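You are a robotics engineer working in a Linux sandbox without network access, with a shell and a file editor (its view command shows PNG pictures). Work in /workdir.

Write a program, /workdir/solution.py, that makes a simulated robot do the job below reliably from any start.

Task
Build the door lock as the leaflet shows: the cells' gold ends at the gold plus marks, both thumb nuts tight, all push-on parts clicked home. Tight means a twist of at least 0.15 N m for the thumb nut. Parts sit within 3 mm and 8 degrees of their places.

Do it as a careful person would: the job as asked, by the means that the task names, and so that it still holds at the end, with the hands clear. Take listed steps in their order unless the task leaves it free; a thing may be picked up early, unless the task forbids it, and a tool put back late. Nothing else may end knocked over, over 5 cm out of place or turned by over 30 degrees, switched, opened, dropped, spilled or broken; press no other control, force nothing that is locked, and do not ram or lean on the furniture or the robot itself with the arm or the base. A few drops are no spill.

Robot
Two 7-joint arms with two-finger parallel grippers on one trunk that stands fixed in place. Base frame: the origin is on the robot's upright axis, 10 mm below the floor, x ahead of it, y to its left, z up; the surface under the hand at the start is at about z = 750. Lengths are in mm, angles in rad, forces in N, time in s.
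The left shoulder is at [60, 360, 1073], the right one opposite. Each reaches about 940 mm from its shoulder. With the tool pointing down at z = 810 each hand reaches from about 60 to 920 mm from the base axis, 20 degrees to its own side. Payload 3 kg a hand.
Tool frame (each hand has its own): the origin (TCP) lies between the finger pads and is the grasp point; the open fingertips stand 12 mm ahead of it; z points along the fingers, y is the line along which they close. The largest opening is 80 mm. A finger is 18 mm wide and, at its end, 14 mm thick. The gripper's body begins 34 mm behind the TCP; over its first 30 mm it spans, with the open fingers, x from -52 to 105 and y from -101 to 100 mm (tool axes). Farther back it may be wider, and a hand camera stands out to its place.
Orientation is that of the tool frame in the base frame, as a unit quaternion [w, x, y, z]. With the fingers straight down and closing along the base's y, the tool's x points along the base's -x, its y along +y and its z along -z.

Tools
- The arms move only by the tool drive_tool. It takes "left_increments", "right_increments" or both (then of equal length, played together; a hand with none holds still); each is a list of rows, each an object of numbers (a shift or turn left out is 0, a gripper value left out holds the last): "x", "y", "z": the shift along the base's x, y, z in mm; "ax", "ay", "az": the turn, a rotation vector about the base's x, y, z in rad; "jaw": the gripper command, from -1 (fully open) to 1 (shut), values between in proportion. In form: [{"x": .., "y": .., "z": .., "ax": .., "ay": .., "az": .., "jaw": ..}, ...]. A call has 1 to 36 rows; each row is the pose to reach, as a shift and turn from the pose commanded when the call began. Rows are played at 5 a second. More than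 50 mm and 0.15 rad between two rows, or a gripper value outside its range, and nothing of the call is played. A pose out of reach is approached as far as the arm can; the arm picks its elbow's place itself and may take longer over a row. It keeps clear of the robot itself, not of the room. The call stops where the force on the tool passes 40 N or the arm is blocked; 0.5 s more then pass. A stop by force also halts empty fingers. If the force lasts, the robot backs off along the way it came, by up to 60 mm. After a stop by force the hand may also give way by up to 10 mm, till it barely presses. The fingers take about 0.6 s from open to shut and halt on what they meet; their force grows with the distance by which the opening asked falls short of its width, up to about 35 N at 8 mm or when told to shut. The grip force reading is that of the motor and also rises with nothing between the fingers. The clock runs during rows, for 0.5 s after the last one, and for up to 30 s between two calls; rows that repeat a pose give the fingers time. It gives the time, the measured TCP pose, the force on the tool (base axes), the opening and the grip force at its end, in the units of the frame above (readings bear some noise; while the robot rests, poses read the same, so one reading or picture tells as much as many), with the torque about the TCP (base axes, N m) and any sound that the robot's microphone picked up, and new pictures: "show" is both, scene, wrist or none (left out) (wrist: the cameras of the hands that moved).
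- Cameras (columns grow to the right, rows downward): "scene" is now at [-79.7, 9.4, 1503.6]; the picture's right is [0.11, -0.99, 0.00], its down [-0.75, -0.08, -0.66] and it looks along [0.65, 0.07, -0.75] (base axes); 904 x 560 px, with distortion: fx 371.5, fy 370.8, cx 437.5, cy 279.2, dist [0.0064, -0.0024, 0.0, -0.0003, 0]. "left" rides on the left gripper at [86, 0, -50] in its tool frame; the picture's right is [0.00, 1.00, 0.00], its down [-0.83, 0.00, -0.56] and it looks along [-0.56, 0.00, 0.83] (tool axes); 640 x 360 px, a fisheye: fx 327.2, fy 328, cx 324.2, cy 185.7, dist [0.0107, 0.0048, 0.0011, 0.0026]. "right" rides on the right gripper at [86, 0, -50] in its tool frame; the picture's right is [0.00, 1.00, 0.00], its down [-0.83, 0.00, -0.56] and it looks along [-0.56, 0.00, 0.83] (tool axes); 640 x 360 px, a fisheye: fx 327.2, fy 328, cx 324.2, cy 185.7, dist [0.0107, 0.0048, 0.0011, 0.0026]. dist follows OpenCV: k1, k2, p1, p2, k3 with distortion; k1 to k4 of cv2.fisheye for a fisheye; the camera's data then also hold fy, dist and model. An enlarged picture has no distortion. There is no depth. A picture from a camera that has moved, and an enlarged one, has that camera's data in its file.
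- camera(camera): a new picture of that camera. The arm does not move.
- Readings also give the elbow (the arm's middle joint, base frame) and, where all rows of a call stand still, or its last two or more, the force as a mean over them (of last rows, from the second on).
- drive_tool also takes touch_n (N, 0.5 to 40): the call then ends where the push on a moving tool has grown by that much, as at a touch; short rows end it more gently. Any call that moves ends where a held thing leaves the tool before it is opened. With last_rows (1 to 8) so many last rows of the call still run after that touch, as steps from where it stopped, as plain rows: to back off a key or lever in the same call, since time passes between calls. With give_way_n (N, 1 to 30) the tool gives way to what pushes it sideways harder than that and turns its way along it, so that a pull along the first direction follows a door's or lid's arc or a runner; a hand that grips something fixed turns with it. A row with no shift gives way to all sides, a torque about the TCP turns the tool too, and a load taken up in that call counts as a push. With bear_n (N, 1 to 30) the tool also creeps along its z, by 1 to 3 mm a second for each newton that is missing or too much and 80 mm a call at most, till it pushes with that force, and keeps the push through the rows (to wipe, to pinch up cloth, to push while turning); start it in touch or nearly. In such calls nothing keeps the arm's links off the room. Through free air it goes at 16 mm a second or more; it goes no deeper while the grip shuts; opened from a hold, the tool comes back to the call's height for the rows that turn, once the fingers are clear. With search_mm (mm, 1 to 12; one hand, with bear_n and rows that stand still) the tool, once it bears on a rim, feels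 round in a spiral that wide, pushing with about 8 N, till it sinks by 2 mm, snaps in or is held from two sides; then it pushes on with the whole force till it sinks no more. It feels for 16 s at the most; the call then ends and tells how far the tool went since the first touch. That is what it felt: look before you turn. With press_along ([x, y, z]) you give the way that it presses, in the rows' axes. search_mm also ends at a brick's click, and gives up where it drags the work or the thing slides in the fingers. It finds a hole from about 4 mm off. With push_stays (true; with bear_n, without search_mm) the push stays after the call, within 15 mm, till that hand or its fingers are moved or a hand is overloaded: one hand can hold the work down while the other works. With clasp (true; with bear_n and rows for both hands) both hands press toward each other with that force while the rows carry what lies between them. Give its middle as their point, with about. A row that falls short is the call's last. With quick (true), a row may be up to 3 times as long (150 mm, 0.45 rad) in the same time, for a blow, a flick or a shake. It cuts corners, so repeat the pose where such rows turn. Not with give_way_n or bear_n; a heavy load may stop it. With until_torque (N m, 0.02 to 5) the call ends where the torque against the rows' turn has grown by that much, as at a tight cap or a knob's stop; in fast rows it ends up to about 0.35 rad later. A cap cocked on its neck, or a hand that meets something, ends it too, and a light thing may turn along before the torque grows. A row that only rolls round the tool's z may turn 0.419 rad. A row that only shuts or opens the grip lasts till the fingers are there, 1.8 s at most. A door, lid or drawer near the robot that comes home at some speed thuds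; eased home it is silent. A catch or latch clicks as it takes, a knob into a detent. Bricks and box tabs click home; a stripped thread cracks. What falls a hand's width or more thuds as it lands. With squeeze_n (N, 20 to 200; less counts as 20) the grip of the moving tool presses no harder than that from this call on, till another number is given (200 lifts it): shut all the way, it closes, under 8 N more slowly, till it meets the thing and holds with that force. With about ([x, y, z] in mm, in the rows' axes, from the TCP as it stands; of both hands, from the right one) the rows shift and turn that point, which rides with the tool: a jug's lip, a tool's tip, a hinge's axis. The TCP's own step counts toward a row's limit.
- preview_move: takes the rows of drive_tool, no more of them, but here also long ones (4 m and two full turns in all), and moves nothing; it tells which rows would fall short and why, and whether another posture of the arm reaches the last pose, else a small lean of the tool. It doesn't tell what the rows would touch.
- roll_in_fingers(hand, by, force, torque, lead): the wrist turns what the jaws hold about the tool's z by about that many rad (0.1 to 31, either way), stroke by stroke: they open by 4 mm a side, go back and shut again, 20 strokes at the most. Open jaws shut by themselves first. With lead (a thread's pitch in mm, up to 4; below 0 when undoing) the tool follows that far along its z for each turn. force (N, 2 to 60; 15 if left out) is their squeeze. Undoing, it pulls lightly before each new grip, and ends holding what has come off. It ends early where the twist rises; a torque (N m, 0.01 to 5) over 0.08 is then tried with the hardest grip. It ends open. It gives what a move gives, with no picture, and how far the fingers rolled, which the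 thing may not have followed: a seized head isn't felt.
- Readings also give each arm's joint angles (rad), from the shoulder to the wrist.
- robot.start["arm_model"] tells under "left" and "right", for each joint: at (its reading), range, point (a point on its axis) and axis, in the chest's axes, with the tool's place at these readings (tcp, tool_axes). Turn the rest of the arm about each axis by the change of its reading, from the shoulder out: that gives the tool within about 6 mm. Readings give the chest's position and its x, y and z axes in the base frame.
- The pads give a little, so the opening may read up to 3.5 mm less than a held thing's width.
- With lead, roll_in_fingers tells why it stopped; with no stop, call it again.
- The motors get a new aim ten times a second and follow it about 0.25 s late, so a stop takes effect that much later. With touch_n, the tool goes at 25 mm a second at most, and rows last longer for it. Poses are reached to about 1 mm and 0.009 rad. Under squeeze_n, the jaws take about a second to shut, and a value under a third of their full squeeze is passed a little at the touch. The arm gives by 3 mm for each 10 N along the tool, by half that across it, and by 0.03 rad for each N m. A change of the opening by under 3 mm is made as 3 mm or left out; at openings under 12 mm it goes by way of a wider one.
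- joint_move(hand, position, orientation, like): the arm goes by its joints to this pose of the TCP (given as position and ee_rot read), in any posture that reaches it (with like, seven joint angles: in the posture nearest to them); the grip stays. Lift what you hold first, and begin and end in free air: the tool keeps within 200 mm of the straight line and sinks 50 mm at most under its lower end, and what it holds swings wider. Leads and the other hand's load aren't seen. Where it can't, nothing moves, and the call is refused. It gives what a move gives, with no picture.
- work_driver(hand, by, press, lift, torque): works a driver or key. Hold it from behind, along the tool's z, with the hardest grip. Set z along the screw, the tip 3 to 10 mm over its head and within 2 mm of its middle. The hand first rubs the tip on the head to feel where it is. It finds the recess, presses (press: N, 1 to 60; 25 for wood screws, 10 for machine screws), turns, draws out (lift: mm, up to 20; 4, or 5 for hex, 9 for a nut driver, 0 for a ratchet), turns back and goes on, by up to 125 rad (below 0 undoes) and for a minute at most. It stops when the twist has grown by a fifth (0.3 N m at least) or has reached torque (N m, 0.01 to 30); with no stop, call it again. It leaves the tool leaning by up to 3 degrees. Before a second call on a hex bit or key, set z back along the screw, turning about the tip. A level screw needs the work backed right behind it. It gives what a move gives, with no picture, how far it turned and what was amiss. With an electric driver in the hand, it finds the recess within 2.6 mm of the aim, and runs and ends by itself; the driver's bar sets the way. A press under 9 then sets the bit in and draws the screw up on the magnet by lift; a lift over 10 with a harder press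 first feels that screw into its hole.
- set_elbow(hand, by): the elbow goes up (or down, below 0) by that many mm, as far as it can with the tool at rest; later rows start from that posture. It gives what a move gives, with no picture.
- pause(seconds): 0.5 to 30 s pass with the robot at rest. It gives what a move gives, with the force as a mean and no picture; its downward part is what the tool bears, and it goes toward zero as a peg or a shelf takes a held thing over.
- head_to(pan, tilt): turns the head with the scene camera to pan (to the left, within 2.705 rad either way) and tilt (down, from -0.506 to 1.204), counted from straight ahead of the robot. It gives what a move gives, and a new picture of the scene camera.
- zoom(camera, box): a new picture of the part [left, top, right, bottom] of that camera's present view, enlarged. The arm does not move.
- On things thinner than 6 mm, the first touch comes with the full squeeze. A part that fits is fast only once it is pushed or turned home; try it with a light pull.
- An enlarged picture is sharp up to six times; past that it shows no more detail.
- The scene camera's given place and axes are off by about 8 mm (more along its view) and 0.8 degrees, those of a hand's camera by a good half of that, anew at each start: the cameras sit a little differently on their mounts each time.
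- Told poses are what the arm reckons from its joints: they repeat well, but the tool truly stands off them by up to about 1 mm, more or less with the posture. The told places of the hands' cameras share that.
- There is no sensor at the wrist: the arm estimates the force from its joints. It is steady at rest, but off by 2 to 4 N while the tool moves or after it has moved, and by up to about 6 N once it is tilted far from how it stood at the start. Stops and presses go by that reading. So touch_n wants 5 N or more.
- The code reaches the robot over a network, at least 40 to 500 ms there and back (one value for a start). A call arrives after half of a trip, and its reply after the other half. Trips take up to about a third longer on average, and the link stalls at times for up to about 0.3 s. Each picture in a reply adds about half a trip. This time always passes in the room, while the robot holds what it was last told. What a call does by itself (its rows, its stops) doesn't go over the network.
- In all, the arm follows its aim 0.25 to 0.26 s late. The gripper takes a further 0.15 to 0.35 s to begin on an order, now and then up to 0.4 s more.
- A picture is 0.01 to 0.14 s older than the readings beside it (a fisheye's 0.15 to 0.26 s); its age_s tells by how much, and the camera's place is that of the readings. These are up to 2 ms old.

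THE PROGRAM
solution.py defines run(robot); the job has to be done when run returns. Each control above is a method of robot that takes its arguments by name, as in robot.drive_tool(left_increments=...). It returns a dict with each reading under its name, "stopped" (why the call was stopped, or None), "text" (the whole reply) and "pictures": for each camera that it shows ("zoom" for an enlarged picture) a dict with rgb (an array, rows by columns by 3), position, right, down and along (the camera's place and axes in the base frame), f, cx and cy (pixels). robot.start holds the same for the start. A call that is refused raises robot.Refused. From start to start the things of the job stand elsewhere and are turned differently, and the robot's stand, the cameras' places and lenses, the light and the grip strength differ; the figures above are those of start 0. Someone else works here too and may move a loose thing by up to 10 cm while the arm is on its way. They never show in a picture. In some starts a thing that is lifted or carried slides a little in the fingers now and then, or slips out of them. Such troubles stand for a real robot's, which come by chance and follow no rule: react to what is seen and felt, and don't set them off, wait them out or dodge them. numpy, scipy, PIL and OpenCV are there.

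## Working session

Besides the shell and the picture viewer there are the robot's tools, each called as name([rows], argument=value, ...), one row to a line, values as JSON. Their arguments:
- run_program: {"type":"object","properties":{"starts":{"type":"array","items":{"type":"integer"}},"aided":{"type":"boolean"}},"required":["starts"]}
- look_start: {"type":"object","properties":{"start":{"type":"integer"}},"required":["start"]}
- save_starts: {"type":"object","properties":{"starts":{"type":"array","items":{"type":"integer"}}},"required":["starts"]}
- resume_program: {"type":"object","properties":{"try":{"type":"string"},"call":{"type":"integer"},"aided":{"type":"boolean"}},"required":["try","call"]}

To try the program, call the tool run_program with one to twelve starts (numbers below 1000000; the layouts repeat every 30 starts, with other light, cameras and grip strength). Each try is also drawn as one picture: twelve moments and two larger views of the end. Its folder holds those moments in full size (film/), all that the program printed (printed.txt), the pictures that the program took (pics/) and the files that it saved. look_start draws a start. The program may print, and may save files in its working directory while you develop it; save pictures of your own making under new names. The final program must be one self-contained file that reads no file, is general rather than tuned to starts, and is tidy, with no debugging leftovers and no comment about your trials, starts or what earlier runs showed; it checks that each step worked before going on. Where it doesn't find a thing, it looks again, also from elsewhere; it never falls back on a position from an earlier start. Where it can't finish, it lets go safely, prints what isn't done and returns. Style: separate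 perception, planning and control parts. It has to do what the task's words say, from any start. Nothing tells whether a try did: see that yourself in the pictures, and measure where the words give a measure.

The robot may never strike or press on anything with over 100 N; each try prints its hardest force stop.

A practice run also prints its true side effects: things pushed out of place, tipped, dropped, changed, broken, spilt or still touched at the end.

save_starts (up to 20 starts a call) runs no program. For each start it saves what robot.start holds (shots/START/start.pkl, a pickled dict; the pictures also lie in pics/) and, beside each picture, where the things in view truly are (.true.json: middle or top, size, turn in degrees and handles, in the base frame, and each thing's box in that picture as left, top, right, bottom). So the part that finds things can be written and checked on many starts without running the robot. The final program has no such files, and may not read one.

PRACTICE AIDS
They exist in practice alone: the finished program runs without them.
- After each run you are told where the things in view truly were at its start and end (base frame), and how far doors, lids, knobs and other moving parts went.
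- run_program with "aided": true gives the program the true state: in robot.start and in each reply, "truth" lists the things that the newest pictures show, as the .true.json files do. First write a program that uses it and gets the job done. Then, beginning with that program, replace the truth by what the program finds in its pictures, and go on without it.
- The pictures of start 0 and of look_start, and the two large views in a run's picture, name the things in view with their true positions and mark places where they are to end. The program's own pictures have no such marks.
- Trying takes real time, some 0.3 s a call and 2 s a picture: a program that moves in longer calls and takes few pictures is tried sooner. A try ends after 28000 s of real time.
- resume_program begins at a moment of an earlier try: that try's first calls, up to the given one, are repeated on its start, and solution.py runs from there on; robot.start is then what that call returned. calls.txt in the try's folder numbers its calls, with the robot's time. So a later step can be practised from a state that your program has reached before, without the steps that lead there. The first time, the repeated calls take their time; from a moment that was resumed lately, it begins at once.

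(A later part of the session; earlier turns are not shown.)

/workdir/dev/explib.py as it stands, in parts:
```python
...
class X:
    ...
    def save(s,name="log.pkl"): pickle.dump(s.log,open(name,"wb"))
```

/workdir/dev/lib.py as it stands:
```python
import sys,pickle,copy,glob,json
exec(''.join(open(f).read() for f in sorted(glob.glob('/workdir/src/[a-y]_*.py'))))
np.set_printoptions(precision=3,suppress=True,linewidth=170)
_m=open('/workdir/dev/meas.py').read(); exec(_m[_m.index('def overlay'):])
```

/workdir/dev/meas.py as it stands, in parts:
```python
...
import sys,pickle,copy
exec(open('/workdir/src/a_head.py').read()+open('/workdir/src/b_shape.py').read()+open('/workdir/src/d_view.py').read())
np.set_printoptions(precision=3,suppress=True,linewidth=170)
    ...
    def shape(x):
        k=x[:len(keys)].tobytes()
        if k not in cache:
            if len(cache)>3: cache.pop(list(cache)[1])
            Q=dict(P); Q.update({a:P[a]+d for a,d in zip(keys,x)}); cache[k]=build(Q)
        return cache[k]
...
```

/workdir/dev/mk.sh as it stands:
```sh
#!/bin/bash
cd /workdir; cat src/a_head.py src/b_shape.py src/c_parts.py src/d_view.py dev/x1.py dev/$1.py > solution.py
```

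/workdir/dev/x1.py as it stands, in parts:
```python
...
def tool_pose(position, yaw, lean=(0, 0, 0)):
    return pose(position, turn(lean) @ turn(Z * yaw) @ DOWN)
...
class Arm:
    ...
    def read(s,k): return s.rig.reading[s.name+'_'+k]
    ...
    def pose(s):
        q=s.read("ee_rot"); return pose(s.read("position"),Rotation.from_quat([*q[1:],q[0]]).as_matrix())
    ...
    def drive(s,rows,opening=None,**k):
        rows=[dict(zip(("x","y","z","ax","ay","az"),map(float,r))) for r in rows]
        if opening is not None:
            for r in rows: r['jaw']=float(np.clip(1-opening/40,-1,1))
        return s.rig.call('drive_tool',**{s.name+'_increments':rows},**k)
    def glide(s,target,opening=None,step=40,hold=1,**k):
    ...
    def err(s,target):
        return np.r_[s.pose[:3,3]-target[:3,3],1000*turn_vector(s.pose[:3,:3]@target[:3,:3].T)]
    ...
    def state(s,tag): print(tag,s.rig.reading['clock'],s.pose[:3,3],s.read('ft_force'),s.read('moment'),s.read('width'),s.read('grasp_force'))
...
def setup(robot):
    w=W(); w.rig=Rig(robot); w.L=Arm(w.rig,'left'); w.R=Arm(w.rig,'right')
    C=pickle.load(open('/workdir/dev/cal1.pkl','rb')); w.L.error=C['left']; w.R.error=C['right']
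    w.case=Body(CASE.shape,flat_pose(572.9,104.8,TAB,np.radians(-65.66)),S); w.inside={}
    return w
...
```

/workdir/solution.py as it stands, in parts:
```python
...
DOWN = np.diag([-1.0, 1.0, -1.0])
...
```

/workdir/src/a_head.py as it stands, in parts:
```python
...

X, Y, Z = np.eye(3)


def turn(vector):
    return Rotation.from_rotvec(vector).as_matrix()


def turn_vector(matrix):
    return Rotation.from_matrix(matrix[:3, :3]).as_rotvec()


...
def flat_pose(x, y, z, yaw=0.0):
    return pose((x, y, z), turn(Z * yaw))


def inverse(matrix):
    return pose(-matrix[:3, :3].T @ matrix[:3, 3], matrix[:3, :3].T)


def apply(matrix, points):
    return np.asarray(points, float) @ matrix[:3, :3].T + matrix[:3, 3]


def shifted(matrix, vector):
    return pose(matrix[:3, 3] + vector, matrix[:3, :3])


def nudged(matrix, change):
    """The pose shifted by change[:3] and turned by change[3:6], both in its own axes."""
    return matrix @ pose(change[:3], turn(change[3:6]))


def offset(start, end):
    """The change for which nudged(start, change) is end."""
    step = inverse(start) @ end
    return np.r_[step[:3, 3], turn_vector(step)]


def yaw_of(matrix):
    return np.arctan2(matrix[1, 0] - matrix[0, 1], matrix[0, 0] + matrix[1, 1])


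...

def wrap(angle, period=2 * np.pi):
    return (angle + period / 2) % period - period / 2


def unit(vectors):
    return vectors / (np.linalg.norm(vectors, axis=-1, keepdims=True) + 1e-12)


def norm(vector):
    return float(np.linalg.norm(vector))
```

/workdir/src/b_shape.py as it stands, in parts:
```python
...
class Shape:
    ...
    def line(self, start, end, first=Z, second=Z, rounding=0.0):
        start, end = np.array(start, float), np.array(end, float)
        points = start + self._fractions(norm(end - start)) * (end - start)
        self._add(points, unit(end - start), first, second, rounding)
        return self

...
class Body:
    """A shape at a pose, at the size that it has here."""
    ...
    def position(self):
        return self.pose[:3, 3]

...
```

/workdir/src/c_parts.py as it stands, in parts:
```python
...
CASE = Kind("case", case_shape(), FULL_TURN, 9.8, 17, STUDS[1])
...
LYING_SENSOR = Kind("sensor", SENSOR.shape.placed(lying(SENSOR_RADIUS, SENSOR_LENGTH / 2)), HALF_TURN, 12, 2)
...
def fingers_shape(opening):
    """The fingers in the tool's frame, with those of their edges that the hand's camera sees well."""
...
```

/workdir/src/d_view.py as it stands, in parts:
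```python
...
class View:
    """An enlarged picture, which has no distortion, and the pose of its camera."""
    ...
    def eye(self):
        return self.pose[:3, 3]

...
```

resume_program(try="019_start0", call=439)

```text
start 0: the program ran to its end; ended at 870 s after 144 calls; force stops 0; side effects: none; picture: runs/020_start0/film.png
truly, at the start (base frame, mm): door lock case middle [573.0, 105.0, 768.0], turned -66.0 degrees; steel deadbolt middle [707.0, 404.0, 759.0], turned 76.0 degrees; black spindle gear middle [807.0, 176.0, 767.0], turned 141.0 degrees; white drive gear middle [685.0, 266.0, 758.0], turned -77.0 degrees; yellow worm gear middle [790.0, 269.0, 758.0], turned -149.0 degrees; green circuit board middle [526.0, 430.0, 755.0], turned 6.0 degrees; gear cover middle [788.0, 0.0, 761.0], turned -114.0 degrees; penlight cell middle [678.0, -182.0, 760.0], turned -92.0 degrees; penlight cell middle [677.0, -214.0, 760.0], turned -92.0 degrees; penlight cell middle [676.0, -246.0, 760.0], turned -92.0 degrees; penlight cell middle [675.0, -278.0, 760.0], turned -92.0 degrees; small motor middle [514.0, 277.0, 757.0], turned -116.0 degrees; red heat sensor middle [747.0, 346.0, 755.0], turned -23.0 degrees; thumb nut middle [524.0, -30.0, 755.0], turned 90.0 degrees; thumb nut middle [404.0, -231.0, 755.0], turned -156.0 degrees; bronze knob middle [541.0, -398.0, 757.0], turned -139.0 degrees
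truly, at the end (base frame, mm): door lock case middle [569.0, 105.0, 768.0], turned -67.0 degrees; steel deadbolt middle [570.0, 187.0, 763.0], turned -67.0 degrees; black spindle gear middle [546.0, 154.0, 772.0], turned 177.0 degrees; green circuit board middle [595.0, 128.0, 764.0], turned -67.0 degrees; gear cover middle [554.0, 141.0, 775.0], turned -67.0 degrees; penlight cell middle [564.0, 66.0, 761.0], turned -66.0 degrees; penlight cell middle [571.0, 51.0, 761.0], turned 114.0 degrees; penlight cell middle [578.0, 34.0, 761.0], turned -67.0 degrees; penlight cell middle [584.0, 20.0, 761.0], turned 113.0 degrees; thumb nut middle [578.0, 103.0, 783.0], turned -98.0 degrees; thumb nut middle [404.0, -231.0, 755.0], turned -156.0 degrees; bronze knob middle [546.0, 154.0, 787.0], turned -94.0 degrees; green push button middle [596.0, 128.0, 780.0], turned 8.0 degrees; blue radio module middle [627.0, 48.0, 762.0], turned 114.0 degrees; battery cover middle [592.0, 51.0, 776.0], turned 113.0 degrees; ribbed cell rest middle [675.0, -231.0, 753.0], turned -92.0 degrees
s (72, -22, 4.2) [-0.    0.    1.58] 0.74
push twist (np.float64(0.5394608926910682), np.float64(1.4372221403849175))
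 push touch [ 0.15  0.64  5.48  3.34 -2.2   2.77]
 bear 12 [0.35 0.74 4.68] [-3.0, -0.6, 12.3]
 bear 20 [ 1.15  0.94 -1.12] [-3.9, -3.7, 20.3]
 bear 28 [ 1.25  1.04 -1.22] [-6.0, -5.5, 26.5]
 case change [ 0.12 -0.31 -0.13] [0.77 0.45 0.75] 0.77
 SEATED cell2 [ 72.61 -22.03   4.18] vs (72, -22, 4.2) [ 0.01 -0.    1.56] 0.92
cell3 twist (np.float64(0.6232447944982225), np.float64(0.9175515322966741))
 found [ 674.07 -278.14  752.52] 0.99 [ 674.08 -278.62  753.08] 0.98 arm err [-0.58  0.34 -0.02  4.22 -1.53 -3.81]
 shut 814.1 [ 673.4 -278.4  772. ] [-1.1, 2.0, 0.2] [-0.27, -0.12, -0.03] 46.1 34.6
cell3 place twist (np.float64(-2.576163544385461), np.float64(1.4104477386267558))
 held change [0.91 0.48 0.3 ] [-5.57  3.85  0.01] 0.77
 case change [-0.42  0.37  0.09] [ 0.15  0.01 -1.23] 0.79
 lean [-2.54  6.47  0.  ]
 err [-0.21 -0.33 -0.93  0.86 -5.37 -0.76]
 touch err [-0.11 -0.03  8.37 -0.81 -4.27 -0.75]
 clearance 1.4569267429821382
 case change [-0.   -0.29 -0.02] [-1.37 -0.68 -1.34] 0.8
 SEATED cell3 [ 89.88 -21.95   8.66] vs (90, -22, 4.2) [-0.   -0.01 -1.58] 1.0
push twist (np.float64(-2.580992685338088), np.float64(1.4116430277180656))
 push touch [ 0.11  0.22  0.74 -2.77 -0.56 -2.77]
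 bear 12 [ 0.31  0.92 -0.76] [-0.4, -0.9, 11.8]
 bear 20 [ 0.91  1.42 -3.86] [-3.2, -2.0, 19.2]
 bear 28 [ 1.01  1.42 -3.86] [-6.4, -4.5, 27.4]
 case change [0.07 0.53 0.28] [0.75 0.1  1.78] 0.77
 SEATED cell3 [ 89.22 -21.71   4.74] vs (90, -22, 4.2) [ 0.   -0.   -1.58] 0.81
batcover twist (np.float64(-1.11011967691582), np.float64(1.0545270233260264))
 found [ 808.53 -152.84  748.91] 0.95 [ 808.57 -152.86  748.74] 0.95 arm err [-0.27 -0.26  0.02  0.13 -1.74  7.79]
 shut 850.5 [ 808.2 -153.1  776.2] [0.9, 1.1, 2.6] [-0.11, 0.14, -0.04] 11.2 35.4
batcover place twist (np.float64(-2.5992589402916657), np.float64(1.4422905964105346))
 held change [ 0.44  0.04 -0.23] [-0.51  2.38 -5.32] 0.95
 case change [-0.27 -0.43  0.03] [-0.17 -0.08  6.7 ] 0.74
 lean [-2.7  -1.96  0.  ]
 err [ 0.43 -0.28 -0.3  -1.17 -0.3   2.34]
 touch err [ 0.23  0.22  1.8  -6.7  -1.47  0.66]
 bear 12 [0.43 0.22 1.6 ] [-2.2, -0.7, 11.7]
   # 139 drive_tool heard: snap
 bear 20 [0.13 0.32 0.4 ] [-5.8, -3.0, 20.4]
 bear 28 [0.23 0.42 0.3 ] [-8.3, -5.0, 26.3]
 case change [ 0.49 -0.11  0.05] [0.01 0.03 0.  ] 0.55
 SEATED batcover [63.1  -0.49 14.11] vs (63, 0, 13.5) [ 0.   -0.    3.14] 0.95
```

```bash
cd /workdir && head -62 runs/020_start0/printed.txt | cut -c1-200; cat > /tmp/v.py <<'E'
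exec(open('/workdir/dev/lib.py').read())
L=pickle.load(open('/workdir/runs/020_start0/log.pkl','rb'))
print([(i,l['tag']) for i,l in enumerate(L)])
sel=[l for l in L if l['tag'] in ('cell0 above','cell0 held','cell0 down','cell0 seated','cell1 down','cell1 seated','cell3 down','cell3 seated','batcover seated')]
save([l['pic']['rgb'] for l in sel],4,size=440)
E
python /tmp/v.py
```

```text
push twist (np.float64(0.4441450067163779), np.float64(1.4076448710052536))
 push touch [0.37 0.44 4.71 0.   0.   1.2 ]
 bear 12 [0.07 0.54 0.61] [-2.4, -3.9, 12.4]
 bear 20 [0.07 0.74 0.41] [-5.6, -6.5, 20.0]
   # 8 drive_tool heard: snap
 bear 28 [ 0.07  0.54 -0.49] [-8.6, -9.6, 27.6]
 case change [ 0.31 -0.13 -0.08] [0.11 0.3  1.05] 0.84
 SEATED relay [81.94 32.65  5.68] vs (80.1, 33, 4.2) [ 0.1   0.   -3.12] 0.87
cell0 twist (np.float64(0.4753608316526621), np.float64(1.0654354951422342))
 found [ 676.93 -185.59  752.62] 0.91 [ 676.85 -185.99  753.23] 0.86 arm err [ 0.27  0.19 -0.02 -4.26 -1.33  1.3 ]
 shut 707.2 [ 677.1 -185.4  771.8] [0.2, 0.1, 1.1] [-0.09, 0.09, 0.06] 46.1 35.1
cell0 place twist (np.float64(0.4923220044444019), np.float64(1.4862236185729403))
 held change [-2.44  0.7   0.  ] [ -3.59 -10.69  -1.25] 0.98
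 case change [-0.23  0.11 -0.01] [-0.74 -0.81 -0.93] 0.79
 lean [-14.38  -9.05  -0.  ]
 err [-0.23  0.17 -0.31 -3.3  -3.25  0.32]
 touch err [ 0.47  0.47  6.99 -3.3  -3.25  0.32]
 clearance 0.3545577435678702
 case change [-0.1   0.2  -0.42] [-0.03  0.21  0.95] 0.8
 SEATED cell0 [ 37.84 -21.21   5.57] vs (36, -22, 4.2) [-0.01 -0.01  1.56] 0.63
push twist (np.float64(0.49599825774942197), np.float64(1.4834547458557346))
 push touch [ 0.04  0.17  6.56 -2.77 -0.57  0.  ]
 bear 12 [0.54 0.57 5.76] [-3.3, -2.2, 11.9]
 bear 20 [0.84 1.37 1.76] [-1.8, -0.1, 11.7]
 bear 28 [ 1.74  1.37 -0.64] [-6.3, -5.4, 29.5]
 case change [0.2  0.1  0.31] [ 0.21 -0.23 -0.47] 0.8
 SEATED cell0 [ 37.94 -22.24   4.35] vs (36, -22, 4.2) [-0.01 -0.01  1.54] 0.76
cell1 twist (np.float64(0.5234413235979045), np.float64(1.0173550031969918))
 found [ 675.79 -214.31  752.66] 1.0 [ 675.92 -213.89  752.09] 0.98 arm err [ 0.11 -0.39  0.05  5.65 -0.12  2.08]
 shut 741.0 [ 676.  -214.9  772.2] [2.0, -0.4, 1.0] [0.03, 0.22, 0.06] 46.1 34.8
cell1 place twist (np.float64(-2.6245550247346925), np.float64(1.462826065800773))
 held change [-0.24  0.29 -0.08] [-1.99 -1.43 -0.26] 1.0
 case change [-0.78  0.56  0.08] [ 0.39 -1.21 -1.74] 0.79
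 lean [-6.79  0.42 -0.  ]
 err [-0.16  0.05  0.49 -5.39 -4.38 -1.15]
 touch err [ 0.34  0.55  5.09 -5.39 -4.38 -1.15]
 clearance 2.9074594560212925
 case change [ 0.24 -0.09 -0.28] [ 0.08 -0.72 -0.19] 0.81
 SEATED cell1 [ 53.56 -21.5    4.23] vs (54, -22, 4.2) [-0.    0.   -1.59] 0.69
push twist (np.float64(-2.627842891139214), np.float64(1.4629332706254066))
 push touch [ 0.04 -0.19  7.01  1.14 -5.54 -0.  ]
 bear 12 [0.54 0.31 5.71] [-2.8, 0.3, 11.2]
 bear 20 [0.64 0.61 4.41] [-3.7, -1.9, 19.9]
 bear 28 [2.64 0.11 0.71] [-3.1, -5.7, 28.1]
 case change [0.04 0.35 0.17] [-0.01 -0.89  0.16] 0.79
 SEATED cell1 [ 51.27 -21.77   6.85] vs (54, -22, 4.2) [ 0.   -0.   -1.57] 0.68
cell2 twist (np.float64(0.5728017750824055), np.float64(0.9679945517124906))
 found [ 675.04 -246.16  752.79] 0.99 [ 675.19 -245.93  752.52] 0.94 arm err [-0.25  0.86 -0.19 -2.83  0.    5.78]
 shut 779.7 [ 674.8 -245.3  772.1] [-0.4, -0.8, 2.1] [-0.09, -0.01, -0.11] 46.1 34.8
cell2 place twist (np.float64(0.5424348696487828), np.float64(1.4388844220958035))
 held change [ 0.41  0.42 -0.11] [-1.2   2.26 -2.  ] 0.98
 case change [ 0.47 -0.69  0.21] [ 0.55 -0.08  2.48] 0.76
 lean [-1.52 -2.79 -0.  ]
 err [ 0.65  0.03  0.36 -2.35  0.55  6.53]
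 touch err [ 0.95  0.23  6.36 -3.45 -1.13  6.53]
 clearance 3.6452738923088144
 case change [ 0.1   0.2  -0.11] [ 0.47  0.83 -0.09] 0.77
 SEATED cell2 [ 71.3  -20.98   5.94] vs (72, -22, 4.2) [-0.    0.    1.58] 0.74
push twist (np.float64(0.5394608926910682), np.float64(1.4372221403849175))
 push touch [ 0.15  0.64  5.48  3.34 -2.2   2.77]
 bear 12 [0.35 0.74 4.68] [-3.0, -0.6, 12.3]
 bear 20 [ 1.15  0.94 -1.12] [-3.9, -3.7, 20.3]
[(0, 'case'), (1, 'relay seated'), (2, 'cell0 above'), (3, 'cell0 at'), (4, 'cell0 held'), (5, 'case'), (6, 'cell0 down'), (7, 'case'), (8, 'cell0 seated'), (9, 'case'), (10, 'cell0 seated'), (11, 'cell1 above'), (12, 'cell1 at'), (13, 'cell1 held'), (14, 'case'), (15, 'cell1 down'), (16, 'case'), (17, 'cell1 seated'), (18, 'case'), (19, 'cell1 seated'), (20, 'cell2 above'), (21, 'cell2 at'), (22, 'cell2 held'), (23, 'case'), (24, 'cell2 down'), (25, 'case'), (26, 'cell2 seated'), (27, 'case'), (28, 'cell2 seated'), (29, 'cell3 above'), (30, 'cell3 at'), (31, 'cell3 held'), (32, 'case'), (33, 'cell3 down'), (34, 'case'), (35, 'cell3 seated'), (36, 'case'), (37, 'cell3 seated'), (38, 'batcover above'), (39, 'batcover at'), (40, 'batcover held'), (41, 'case'), (42, 'case'), (43, 'batcover seated')]
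```

View /tmp/a.png

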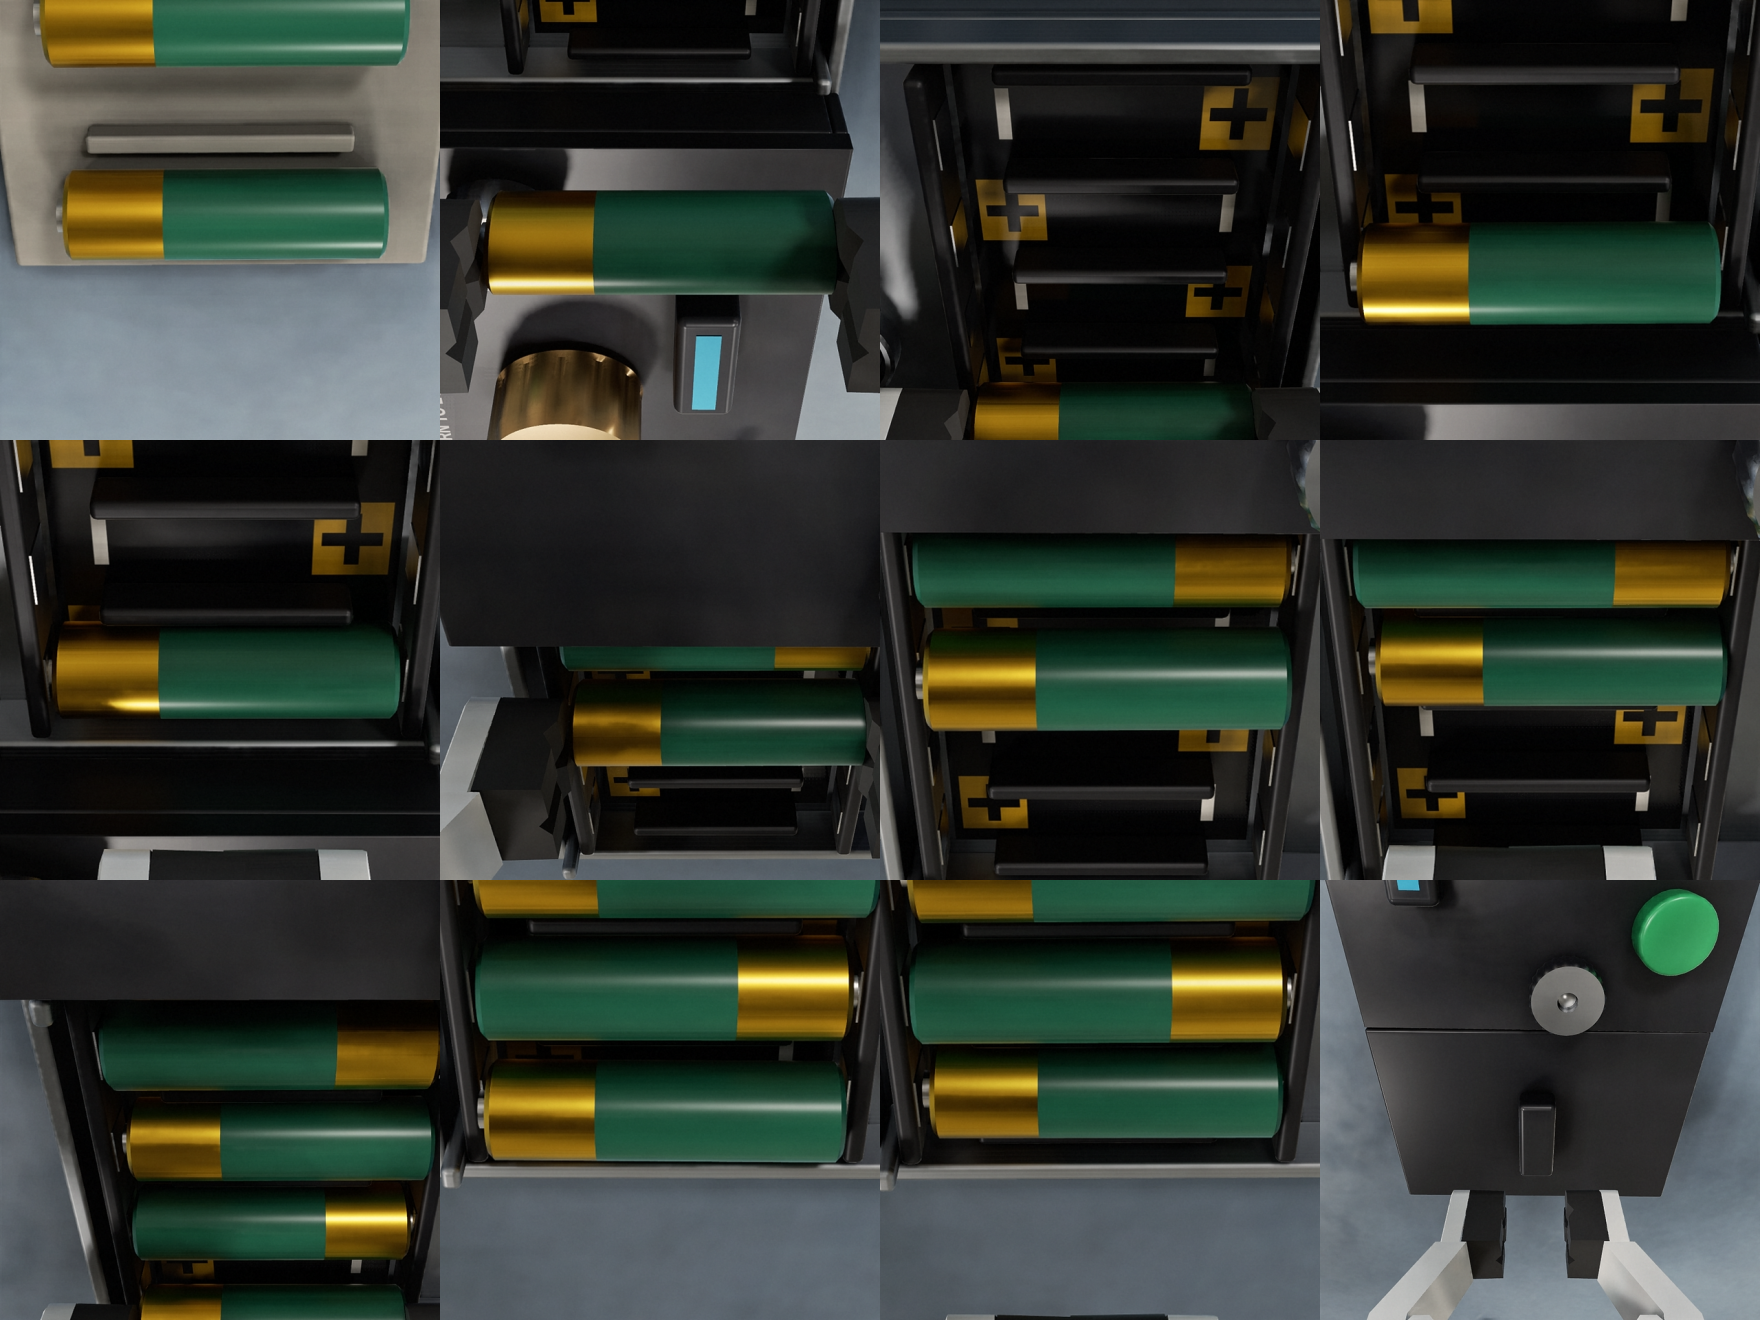

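```bash
cd /workdir
cat > dev/e17.py <<'E'
import time
def run(robot):
    w=setup(robot); L,R=w.L,w.R
    R.glide(tool_pose((420,-500,1120),0))
    rng=np.random.default_rng(0)
    C=L.pose.copy()
    def go(T,n=4,hold=1,**k):
        nonlocal C
        d=np.r_[T[:3,3]-C[:3,3],turn_vector(T[:3,:3]@C[:3,:3].T)]; t=time.time()
        r=L.drive([d*i/n for i in range(1,n+1)]+[d]*hold,**k); C=T; print('  d',d[:3],'err',L.err(T),L.read('ft_force'),round(time.time()-t,2))
    H=tool_pose((600,330,830),0); go(H,8)
    for i in range(8):
        go(tool_pose(H[:3,3]+rng.uniform(-40,40,3)+Z*40,rng.uniform(-.25,.25))); go(H)
    print('small')
    for d in [(0.5,0,0)]*4+[(-.5,0,0)]*4+[(0,.5,0)]*4+[(0,-.5,0)]*4+[(0,0,-.5)]*3+[(0,0,.5)]*3: go(shifted(C,np.array(d)),1)
    print('vertical')
    for i in range(3):
        go(shifted(H,Z*20),2); go(shifted(H,Z*10),10); go(H,10)
    P=tool_pose((430,200,TAB+20),0); go(shifted(P,Z*60),8,opening=0); go(P,4)
    out=unit(np.r_[P[:2,3]-L.shoulder[:2],0]); print('out',out)
    for k in (0,0.15,0.3):
        L.drive([np.r_[0,0,-i,0,0,0] for i in np.arange(1,14,1.0)],touch_n=6); L.state('touch')
        for j in range(3):
            L.drive([np.r_[-(Z+k*out)*i,0,0,0] for i in (1,2,3,3,3)]); L.state(f'press {k}')
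        L.drive([np.r_[(Z+k*out)*i,0,0,0] for i in (3,6,9,9)]); L.state('back')
        L.drive([np.r_[Z*i,0,0,0] for i in (4,8,8)]); L.state('up')
    L.drive([np.r_[0,0,-i,0,0,0] for i in np.arange(1,25,1.0)],touch_n=30); L.state('touch30')
    L.drive([np.r_[Z*i,0,0,0] for i in (4,8,8)]); L.state('up')
E
dev/mk.sh e17
```

```text
(no output)
```

run_program(starts=[0])

```text
start 0: the program ran to its end; ended at 116 s after 71 calls; force stops 1, the hardest at 40 N; side effects: none; picture: runs/021_start0/film.png
truly, at the start (base frame, mm): door lock case middle [573.0, 105.0, 768.0], turned -66.0 degrees; steel deadbolt middle [707.0, 404.0, 759.0], turned 76.0 degrees; black spindle gear middle [807.0, 176.0, 767.0], turned 141.0 degrees; white drive gear middle [685.0, 266.0, 758.0], turned -77.0 degrees; yellow worm gear middle [790.0, 269.0, 758.0], turned -149.0 degrees; green circuit board middle [526.0, 430.0, 755.0], turned 6.0 degrees; gear cover middle [788.0, 0.0, 761.0], turned -114.0 degrees; penlight cell middle [678.0, -182.0, 760.0], turned -92.0 degrees; penlight cell middle [677.0, -214.0, 760.0], turned -92.0 degrees; penlight cell middle [676.0, -246.0, 760.0], turned -92.0 degrees; penlight cell middle [675.0, -278.0, 760.0], turned -92.0 degrees; small motor middle [514.0, 277.0, 757.0], turned -116.0 degrees; red heat sensor middle [747.0, 346.0, 755.0], turned -23.0 degrees; thumb nut middle [524.0, -30.0, 755.0], turned 90.0 degrees; thumb nut middle [404.0, -231.0, 755.0], turned -156.0 degrees; bronze knob middle [541.0, -398.0, 757.0], turned -139.0 degrees
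truly, at the end (base frame, mm): door lock case middle [573.0, 105.0, 768.0], turned -66.0 degrees; steel deadbolt middle [707.0, 404.0, 759.0], turned 76.0 degrees; black spindle gear middle [807.0, 176.0, 767.0], turned 141.0 degrees; white drive gear middle [685.0, 266.0, 758.0], turned -77.0 degrees; yellow worm gear middle [790.0, 269.0, 758.0], turned -149.0 degrees; green circuit board middle [526.0, 430.0, 755.0], turned 6.0 degrees; gear cover middle [788.0, 0.0, 761.0], turned -114.0 degrees; penlight cell middle [678.0, -182.0, 760.0], turned -92.0 degrees; penlight cell middle [677.0, -214.0, 760.0], turned -92.0 degrees; penlight cell middle [676.0, -246.0, 760.0], turned -92.0 degrees; penlight cell middle [675.0, -278.0, 760.0], turned -92.0 degrees; small motor middle [514.0, 277.0, 757.0], turned -116.0 degrees; red heat sensor middle [747.0, 346.0, 755.0], turned -23.0 degrees; thumb nut middle [524.0, -30.0, 755.0], turned 90.0 degrees; thumb nut middle [404.0, -231.0, 755.0], turned -156.0 degrees; bronze knob middle [541.0, -398.0, 757.0], turned -139.0 degrees
.1  0.   2.  -2.   2. ] [-0.3, -2.0, 0.7] 1.18
  d [  0.   0. -60.] err [ 0.2  0.1 -0.1  2.  -2.   2. ] [-0.7, -0.3, -0.6] 1.19
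out [ 0.92 -0.4   0.  ]
touch 82.3 [429.8 200.6 761.5] [-0.1, -0.9, 0.2] [0.29, 0.09, -0.17] 0.0 27.0
press 0 84.0 [429.9 200.5 761.4] [-2.0, 0.1, 8.2] [0.29, 0.17, -0.2] 0.0 26.9
press 0 85.6 [429.9 200.5 761.4] [-4.2, 1.3, 16.4] [0.3, 0.26, -0.22] 0.0 27.5
press 0 87.2 [429.9 200.5 761.4] [-6.4, 2.5, 24.8] [0.29, 0.31, -0.19] 0.0 27.8
back 88.6 [429.9 200.5 761.5] [0.2, -1.2, 0.0] [0.28, 0.07, -0.21] 0.0 27.5
up 89.9 [429.9 200.5 769.3] [-0.3, -0.7, 0.4] [0.2, 0.06, -0.15] 0.0 27.0
   # 58 drive_tool stops so far: 1, the hardest at 40 N
touch 92.4 [430.5 200.2 761.6] [-1.1, -0.8, -0.1] [-0.02, -0.07, -0.02] 9.9 0.0
   # 59 drive_tool stops so far: 1, the hardest at 40 N
press 0.15 94.0 [430.4 200.1 761.5] [-0.3, 0.6, 7.9] [0.01, 0.01, -0.02] 0.0 0.0
   # 60 drive_tool stops so far: 1, the hardest at 40 N
press 0.15 95.7 [430.4 200.1 761.5] [-2.1, -1.0, 15.6] [0.02, 0.09, -0.01] 0.0 0.0
   # 61 drive_tool stops so far: 1, the hardest at 40 N
press 0.15 97.3 [430.4 200.1 761.4] [-4.1, 0.3, 23.9] [0.03, 0.18, -0.02] 0.0 0.3
   # 62 drive_tool stops so far: 1, the hardest at 40 N
back 98.7 [430.3 200.2 761.5] [-0.7, -0.9, 0.0] [0.0, -0.06, 0.01] 0.0 0.0
   # 63 drive_tool stops so far: 1, the hardest at 40 N
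up 100.0 [430.2 200.3 768.9] [0.7, -0.5, 0.0] [0.15, 0.15, 0.05] 0.0 0.2
   # 64 drive_tool stops so far: 1, the hardest at 40 N
touch 102.8 [430.2 200.6 761.4] [-0.2, -0.6, 0.6] [0.0, 0.06, -0.14] 0.0 0.0
   # 65 drive_tool stops so far: 1, the hardest at 40 N
press 0.3 104.5 [430.2 200.6 761.4] [0.3, 1.1, 8.4] [0.01, 0.13, -0.15] 0.0 0.0
   # 66 drive_tool stops so far: 1, the hardest at 40 N
press 0.3 106.1 [430.2 200.6 761.4] [0.9, -0.3, 15.6] [0.04, 0.18, -0.14] 0.0 0.1
   # 67 drive_tool stops so far: 1, the hardest at 40 N
press 0.3 107.7 [430.2 200.6 761.4] [-1.1, 0.9, 23.6] [0.06, 0.3, -0.13] 0.0 0.0
   # 68 drive_tool stops so far: 1, the hardest at 40 N
back 109.1 [430.2 200.6 761.4] [0.1, -0.4, 1.0] [0.01, 0.07, -0.14] 0.0 0.1
   # 69 drive_tool stops so far: 1, the hardest at 40 N
up 110.4 [429.9 200.4 769.5] [0.7, -1.5, 0.0] [0.29, 0.05, -0.03] 0.0 0.0
   # 70 drive_tool stops so far: 1, the hardest at 40 N
touch30 115.0 [430.1 199.9 761.5] [0.2, -1.3, 0.3] [0.14, 0.13, -0.06] 0.0 0.0
   # 71 drive_tool stops so far: 1, the hardest at 40 N
up 116.3 [430.  200.6 769.3] [0.1, -0.9, 0.5] [-0.03, -0.02, -0.12] 0.0 0.1
```

```bash
cd /workdir; head -52 runs/021_start0/printed.txt | cut -c1-200
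```

```text
  d [  90.5   60.9 -174.6] err [-0.2  0.5 -0.7  0.   2.   0. ] [-0.7, -1.0, 0.7] 1.18
  d [ 10.96 -18.42   3.28] err [ 0.14  0.12 -0.18  2.23  1.74 -2.76] [0.0, -0.6, -0.2] 1.24
  d [-10.96  18.42  -3.28] err [ 0.4  0.7  0.2  0.   0.  -2. ] [0.0, -0.5, 0.6] 0.8
  d [25.06 33.02 48.53] err [ 0.34  0.78  0.07 -2.   -0.11  1.35] [0.1, -1.9, -0.6] 0.84
  d [-25.06 -33.02 -48.53] err [0.2 0.5 0.  0.  0.  0. ] [-1.0, -0.1, -0.3] 0.82
  d [ 3.49 34.81 65.27] err [-0.29  0.39 -0.07 -0.25 -1.98 -2.06] [-0.1, -1.1, -0.6] 1.08
  d [ -3.49 -34.81 -65.27] err [0.1 0.4 0.3 0.  2.  0. ] [0.3, -1.2, 0.3] 0.82
  d [ 28.59 -37.31  58.37] err [0.01 0.21 0.03 0.16 1.99 0.04] [-0.6, -1.0, 0.2] 0.79
  d [-28.59  37.31 -58.37] err [ 0.   0.6 -0.1  0.   2.   4. ] [-0.1, -1.1, 0.1] 0.81
  d [29.05  3.32 23.98] err [ 0.15 -0.02 -0.08  0.04  2.    0.66] [-0.6, -1.2, -0.6] 1.15
  d [-29.05  -3.32 -23.98] err [0.  0.5 0.2 0.  2.  2. ] [-0.2, 0.1, -0.5] 0.78
  d [-37.73 -30.06  53.65] err [-0.27  0.16  0.25  0.07 -2.    0.45] [-0.3, 0.1, 0.8] 0.81
  d [ 37.73  30.06 -53.65] err [-0.3  0.1 -0.2  2.  -2.   2. ] [-0.4, -0.8, 0.3] 0.78
  d [ 9.23 -9.31 79.78] err [-0.23 -0.09 -0.28  0.24 -1.99  0.11] [-1.4, -1.1, -0.3] 1.14
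  d [ -9.23   9.31 -79.78] err [-0.2  0.5 -0.2  0.   4.   0. ] [-0.5, -1.5, -1.1] 0.83
  d [14.84 12.04 55.08] err [-0.04  0.26 -0.18 -0.06 -2.    3.55] [0.0, -1.2, -1.0] 0.81
  d [-14.84 -12.04 -55.08] err [0.  0.  0.1 2.  2.  0. ] [-0.6, -0.3, 0.4] 0.76
small
  d [0.5 0.  0. ] err [-0.4  0.   0.2  2.   2.   0. ] [-0.5, -0.3, 0.5] 0.8
  d [0.5 0.  0. ] err [0.4 0.1 0.2 2.  2.  0. ] [-0.3, -0.5, -0.2] 0.47
  d [0.5 0.  0. ] err [-0.2  0.   0.2  2.   2.   0. ] [-0.3, -0.5, -0.2] 0.51
  d [0.5 0.  0. ] err [0.5 0.3 0.2 2.  2.  0. ] [-0.4, -1.0, 0.1] 0.49
  d [-0.5  0.   0. ] err [-0.1  0.1  0.1  2.   2.   0. ] [-1.2, -0.5, 0.3] 0.5
  d [-0.5  0.   0. ] err [0.4 0.1 0.1 2.  2.  0. ] [-1.3, -0.6, 0.3] 0.85
  d [-0.5  0.   0. ] err [-0.1  0.   0.1  2.   2.   0. ] [-1.0, -0.7, 0.0] 0.48
  d [-0.5  0.   0. ] err [0.4 0.  0.1 2.  2.  0. ] [-0.9, -0.8, 0.0] 0.46
  d [0.  0.5 0. ] err [0.2 0.7 0.1 2.  2.  0. ] [-1.1, -1.2, 0.2] 0.48
  d [0.  0.5 0. ] err [0.2 0.1 0.1 2.  2.  0. ] [-1.0, -1.2, 0.1] 0.47
  d [0.  0.5 0. ] err [0.3 0.8 0.1 2.  2.  0. ] [-0.1, -1.8, -0.5] 0.83
  d [0.  0.5 0. ] err [0.3 0.2 0.1 2.  2.  0. ] [-0.2, -1.8, -0.4] 0.48
  d [ 0.  -0.5  0. ] err [0.3 0.7 0.1 2.  2.  0. ] [-0.2, -1.7, -0.3] 0.47
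  d [ 0.  -0.5  0. ] err [ 0.3 -0.1  0.1  2.   2.   0. ] [0.2, -1.6, 0.1] 0.49
  d [ 0.  -0.5  0. ] err [0.3 0.5 0.1 2.  2.  0. ] [0.2, -1.5, 0.0] 0.49
  d [ 0.  -0.5  0. ] err [0.4 0.  0.3 2.  2.  0. ] [-0.5, -2.0, -0.1] 0.84
  d [ 0.   0.  -0.5] err [0.4 0.  0.8 2.  2.  0. ] [-0.5, -2.1, -0.1] 0.49
  d [ 0.   0.  -0.5] err [0.4 0.1 0.  2.  2.  0. ] [-0.9, -2.2, -0.5] 0.48
  d [ 0.   0.  -0.5] err [0.3 0.1 0.5 2.  2.  0. ] [-0.9, -2.3, -0.6] 0.48
  d [0.  0.  0.5] err [0.3 0.1 0.  2.  2.  0. ] [-0.9, -2.3, -0.5] 0.52
  d [0.  0.  0.5] err [ 0.3  0.1 -0.5  2.   2.   0. ] [-0.8, -2.2, -0.6] 0.97
  d [0.  0.  0.5] err [0.2 0.1 0.  2.  2.  0. ] [-0.7, -1.7, -0.1] 0.54
vertical
  d [ 0.  0. 20.] err [0.1 0.  0.2 2.  2.  0. ] [0.1, 0.0, -0.5] 0.72
  d [  0.   0. -10.] err [ 0.4 -0.1  0.6  2.   2.   0. ] [0.0, -0.9, -0.9] 1.42
  d [  0.   0. -10.] err [ 0.4 -0.1  0.3  2.   2.   0. ] [0.0, -1.2, 0.4] 1.64
  d [ 0.  0. 20.] err [ 0.2 -0.2  0.3  2.   2.   0. ] [0.2, -0.4, -0.4] 0.55
  d [  0.   0. -10.] err [ 0.2 -0.2  0.3  2.   2.   0. ] [-1.3, -1.5, 0.2] 1.21
  d [  0.   0. -10.] err [ 0.1 -0.3  0.1  2.   2.   0. ] [-0.8, -0.2, -0.3] 1.62
  d [ 0.  0. 20.] err [-0.3 -0.1 -0.5  2.   2.   0. ] [-1.1, -1.0, -1.3] 0.56
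  d [  0.   0. -10.] err [ 0.  -0.1  0.3  2.   2.   0. ] [-0.1, -1.4, -0.1] 1.26
  d [  0.   0. -10.] err [-0.3 -0.4  0.3  2.   2.   0. ] [-0.6, -1.6, 0.0] 1.61
  d [-170.  -130.    -0.6] err [-0.4  0.1  0.   2.  -2.   2. ] [-0.3, -2.0, 0.7] 1.18
  d [  0.   0. -60.] err [ 0.2  0.1 -0.1  2.  -2.   2. ] [-0.7, -0.3, -0.6] 1.19
```

```bash
cd /workdir
cat > src/h_reach.py <<'E'
# =====================================================================================
# Planning
# =====================================================================================

class Reach:
    """The tool poses that an arm can take, and paths that keep within them."""
    UPPER_ARM, FOREARM, WRIST_OFFSET, HAND_LENGTH = 326.6, 392.8, 88.0, 207.0
    FOREARM_BEND = 0.211        # between the forearm's axis and the line from the elbow to the wrist
    TWIST_RANGE = 2.86          # of the last joint, either way from its middle

    def __init__(self, side):
        self.shoulder = np.array([60.0, 360.0 * side, 1073.0])
        self.middle_twist = -0.785 * side

    def coordinates(self, tool):
        """Distance and azimuth from the shoulder, height, twist of the last joint, and lean."""
        x, y, _ = tool[:3, 3] - self.shoulder
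        azimuth = np.arctan2(y, x)
        twist = wrap(heading_of(tool) - azimuth - self.middle_twist)
        return np.r_[np.hypot(x, y), azimuth, tool[2, 3], twist, lean_of(tool)]

    def tool_at(self, coordinates):
        distance, azimuth, height, twist = coordinates[:4]
        x, y, _ = self.shoulder + distance * direction(azimuth)
        return tool_pose((x, y, height), azimuth + self.middle_twist + twist, coordinates[4:])

    def azimuth(self, point):
        return np.arctan2(point[1] - self.shoulder[1], point[0] - self.shoulder[0])

    def twisted(self, point, twist):
        """The upright tool at the point, with the last joint so far from its middle."""
        return tool_pose(point, self.azimuth(point) + self.middle_twist + twist)

    def path(self, start, end, step=40.0):
        """Poses from start to end, swinging round the shoulder."""
        first, last = self.coordinates(start), self.coordinates(end)
        change = last - first
        length = norm([change[0], change[1] * max(first[0], last[0]), change[2]])
        angle = abs(change[1] + change[3]) + norm(change[4:])
        count = int(max(length / step, angle / 0.14)) + 1
        return [self.tool_at(first + change * (k + 1) / count) for k in range(count)]

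    def allows(self, tool, spare=0.0):
        axis = tool[:3, 2]
        flange = tool[:3, 3] - self.HAND_LENGTH * axis - self.shoulder
        wrist = flange - self.WRIST_OFFSET * unit(flange - (flange @ axis) * axis)
        stretch = norm(wrist)
        if not 235 + spare < stretch < 703 - spare:
            return False
        fold = np.arccos((self.FOREARM ** 2 + stretch ** 2 - self.UPPER_ARM ** 2) / (2 * self.FOREARM * stretch))
        wrist_bend = np.arccos(wrist @ axis / stretch) - fold - self.FOREARM_BEND
        _, azimuth, _, twist, *lean = self.coordinates(tool)
        sideways = abs(direction(azimuth) @ lean)
        return wrist_bend > -0.45 and abs(twist) < self.TWIST_RANGE - 0.15 - 0.8 * sideways - spare / 100


E
cat > src/m_control.py <<'E'
# =====================================================================================
# Control
# =====================================================================================

class Setback(Exception):
    """A step did not go as planned; the job looks again and takes it up anew."""


class Rig:
    """The robot, with its latest readings and a count of the snaps that it has heard."""

    def __init__(self, robot):
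        self.robot, self.reading, self.snaps = robot, robot.start, 0

    def move(self, control, **arguments):
        self.reading = getattr(self.robot, control)(**arguments)
        sounds = [line for line in self.reading["text"].splitlines() if line.startswith("heard")]
        self.snaps += any("snap" in line or "click" in line for line in sounds)
        return self.reading

    def zoom(self, camera, box):
        return self.robot.zoom(camera=camera, box=[float(edge) for edge in box])["pictures"]["zoom"]


class Arm:
    """One arm with its gripper and its camera."""

    def __init__(self, rig, name):
        self.rig, self.name = rig, name
        side = 1 if name == "left" else -1
        self.reach = Reach(side)
        self.rest = tool_pose((420, 500 * side, 1120), 0.0)
        self.aim = self.pose        # the pose last commanded, from which rows count
        self.lens = rig.reading["pictures"][name]
        self.mount = inverse(self.pose) @ View(self.lens).told
        self.mount_error = np.zeros(6)

    def read(self, name):
        return np.array(self.rig.reading[f"{self.name}_{name}"], float)

    @property
    def pose(self):
        return pose(self.read("position"), Rotation.from_quat(np.roll(self.read("ee_rot"), -1)).as_matrix())

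    @property
    def width(self):
        return float(self.read("width"))

    @property
    def fingers(self):
        return Body(fingers_shape(self.width), self.pose)

    def look(self, points, margin=10):
        """An enlarged view round the points."""
        local = apply(inverse(nudged(self.pose @ self.mount, self.mount_error)), points)
        angle = np.arctan2(np.linalg.norm(local[:, :2], axis=1), local[:, 2])
        pixels = (self.lens["cx"], self.lens["cy"]) + self.lens["f"] * angle[:, None] * unit(local[:, :2])
        size = np.array(self.lens["rgb"].shape[1::-1])
        low, high = np.clip(pixels.min(axis=0), 0, size), np.clip(pixels.max(axis=0), 0, size)
        half = np.clip((high - low) / 2 + margin, 50, (230, size[1] / 2 - 1))
        middle = np.clip((low + high) / 2, half, size - half)
        return View(self.rig.zoom(self.name, np.r_[middle - half, middle + half]), self.mount_error)

    def follow(self, poses, opening=None, **guards):
        """Drives through the poses. Returns why the arm stopped short, or None."""
        for first in range(0, len(poses), 20):
            rows = []
            for target in poses[first:first + 20]:
                change = np.r_[target[:3, 3] - self.aim[:3, 3], turn_vector(target @ inverse(self.aim))]
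                rows.append(dict(zip(("x", "y", "z", "ax", "ay", "az"), change.tolist())))
                if opening is not None:
                    rows[-1]["jaw"] = float(np.clip(1 - opening / 40, -1, 1))
            stopped = self.rig.move("drive_tool", **{f"{self.name}_increments": rows}, **guards)["stopped"]
            self.aim = self.pose if stopped else target
            if stopped:
                return stopped
        return None

    def glide(self, *targets, opening=None, step=40.0):
        """Moves through free air by way of the targets, and checks the arrival."""
        for _ in range(3):
            legs = zip((self.aim, *targets), targets)
            poses = [point for start, end in legs for point in self.reach.path(start, end, step)]
            stopped = self.follow(poses + poses[-1:], opening)
            if stopped:
                raise Setback(f"the {self.name} arm was stopped: {stopped}")
            miss = offset(self.aim, self.pose)
            if norm(miss[:3]) < 1.5 and norm(miss[3:]) < 0.02:
                return
            self.aim, targets = self.pose, targets[-1:]
        raise Setback(f"the {self.name} arm fell short of its aim")


E
python - <<'E'
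s=open('/workdir/src/a_head.py').read()
s=s.replace('''def wrap(angle''','''def direction(yaw):
    return np.array([np.cos(yaw), np.sin(yaw), 0.0])


def tool_pose(position, heading, lean=(0, 0, 0)):
    """The tool pointing down, its camera looking toward heading, then leant by a level rotation vector."""
    return pose(position, turn(lean) @ turn(Z * heading) @ DOWN)


def heading_of(tool):
    return yaw_of(tool[:3, :3] @ DOWN)


def lean_of(tool):
    return turn_vector(tool[:3, :3] @ DOWN @ turn(-Z * heading_of(tool)))


def wrap(angle''').replace("X, Y, Z = np.eye(3)\n","X, Y, Z = np.eye(3)\nDOWN = np.diag([-1.0, 1.0, -1.0])\n")
open('/workdir/src/a_head.py','w').write(s)
E
cat > dev/c1.py <<'E'
import pickle,time
def run(robot):
    rig=Rig(robot); arms=[Arm(rig,n) for n in ('left','right')]; D=dict(tiles=[],truth=[],looks=[],lens={a.name:{k:v for k,v in a.lens.items() if k!='rgb'} for a in arms},mount={a.name:a.mount for a in arms})
    def look(a,pts,tag,margin=10):
        v=a.look(pts,margin); D['looks'].append(dict(tag=tag,hand=a.name,pose=a.pose,width=a.width,joints=a.read('joint angles'),pic=dict(rgb=v.rgb,position=v.told[:3,3],right=v.told[:3,0],down=v.told[:3,1],along=v.told[:3,2],f=v.f,cx=v.centre[0],cy=v.centre[1])))
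    try:
        for a in arms: a.glide(a.rest,opening=80)
        p=rig.move('head_to',pan=0,tilt=0.8)['pictures']['scene']; D['scene']=p
        f=p['f']; us=np.clip(p['cx']+f*np.linspace(-.94,.94,5),1,903); t=time.time()
        for i in range(4):
            r=robot.zoom(camera='scene',box=[max(us[i]-3,0),p['cy']-.27*f,min(us[i+1]+3,904),p['cy']+.33*f]); D['tiles'].append(r['pictures']['zoom']); D['truth'].append(r['truth'])
        print('zoom',time.time()-t,[t['rgb'].shape for t in D['tiles']])
        T=[t for l in D['truth'] for t in (l['things'] if isinstance(l,dict) else l)]
        case=[t for t in T if t['name']=='door lock case'][0]; tab=case['foot_top_z'][0]
        body=Body(CASE.shape,flat_pose(*case['centre'][:2],tab,np.radians(case['yaw'])),1.1)
        sen=[t for t in T if 'sensor' in t['name']][0]; sp=np.array(sen['centre'])
        near=min(arms,key=lambda a:norm(a.reach.shoulder-sp))
        for a in arms:
            look(a,apply(a.pose,list(product((-9,9),(-60,60),(-6,12)))),'fingers',25)
            for s in (-1,1): look(a,apply(a.pose,list(product((-9,9),(s*38,s*58),(-6,12)))),'finger',25)
            az=a.reach.azimuth(body.position)
            for tw,h in ((0,220),(0,135),(-1.6,135),(1.6,135)):
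                if tw and body.position[0]>680: continue
                for lean in (0,.2,.4):
                    V=tool_pose(body.position,az+tw,-lean*direction(az+np.pi/2))@pose((0.675*(50+h)-86,0,-h))
                    if a.reach.allows(V):
                        a.glide(V); look(a,body.corners,'case',20); break
            if a is near:
                az=a.reach.azimuth(sp); h=np.radians(sen['yaw']); h=az+wrap(h-az,np.pi); sb=Body(LYING_SENSOR.shape,flat_pose(*sp[:2],tab,h))
                for hh in (h,az+wrap(h+np.pi/2-az,np.pi)):
                    for lean in (0,.2,.4):
                        V=tool_pose(sp,hh,-lean*direction(az+np.pi/2))@pose((-10,0,-62))
                        if a.reach.allows(V) and sp[0]<800:
                            a.glide(shifted(V,Z*40),V); look(a,sb.corners,'sensor',20); break
            a.glide(shifted(a.aim,Z*30),a.rest)
    finally: pickle.dump(D,open('data.pkl','wb'))
E
cat src/a_head.py src/b_shape.py src/c_parts.py src/d_view.py src/h_reach.py src/m_control.py dev/c1.py > solution.py; df -h /workdir | tail -1
```

```text
/dev/vda        252G  1.9G   80G   3% /
```

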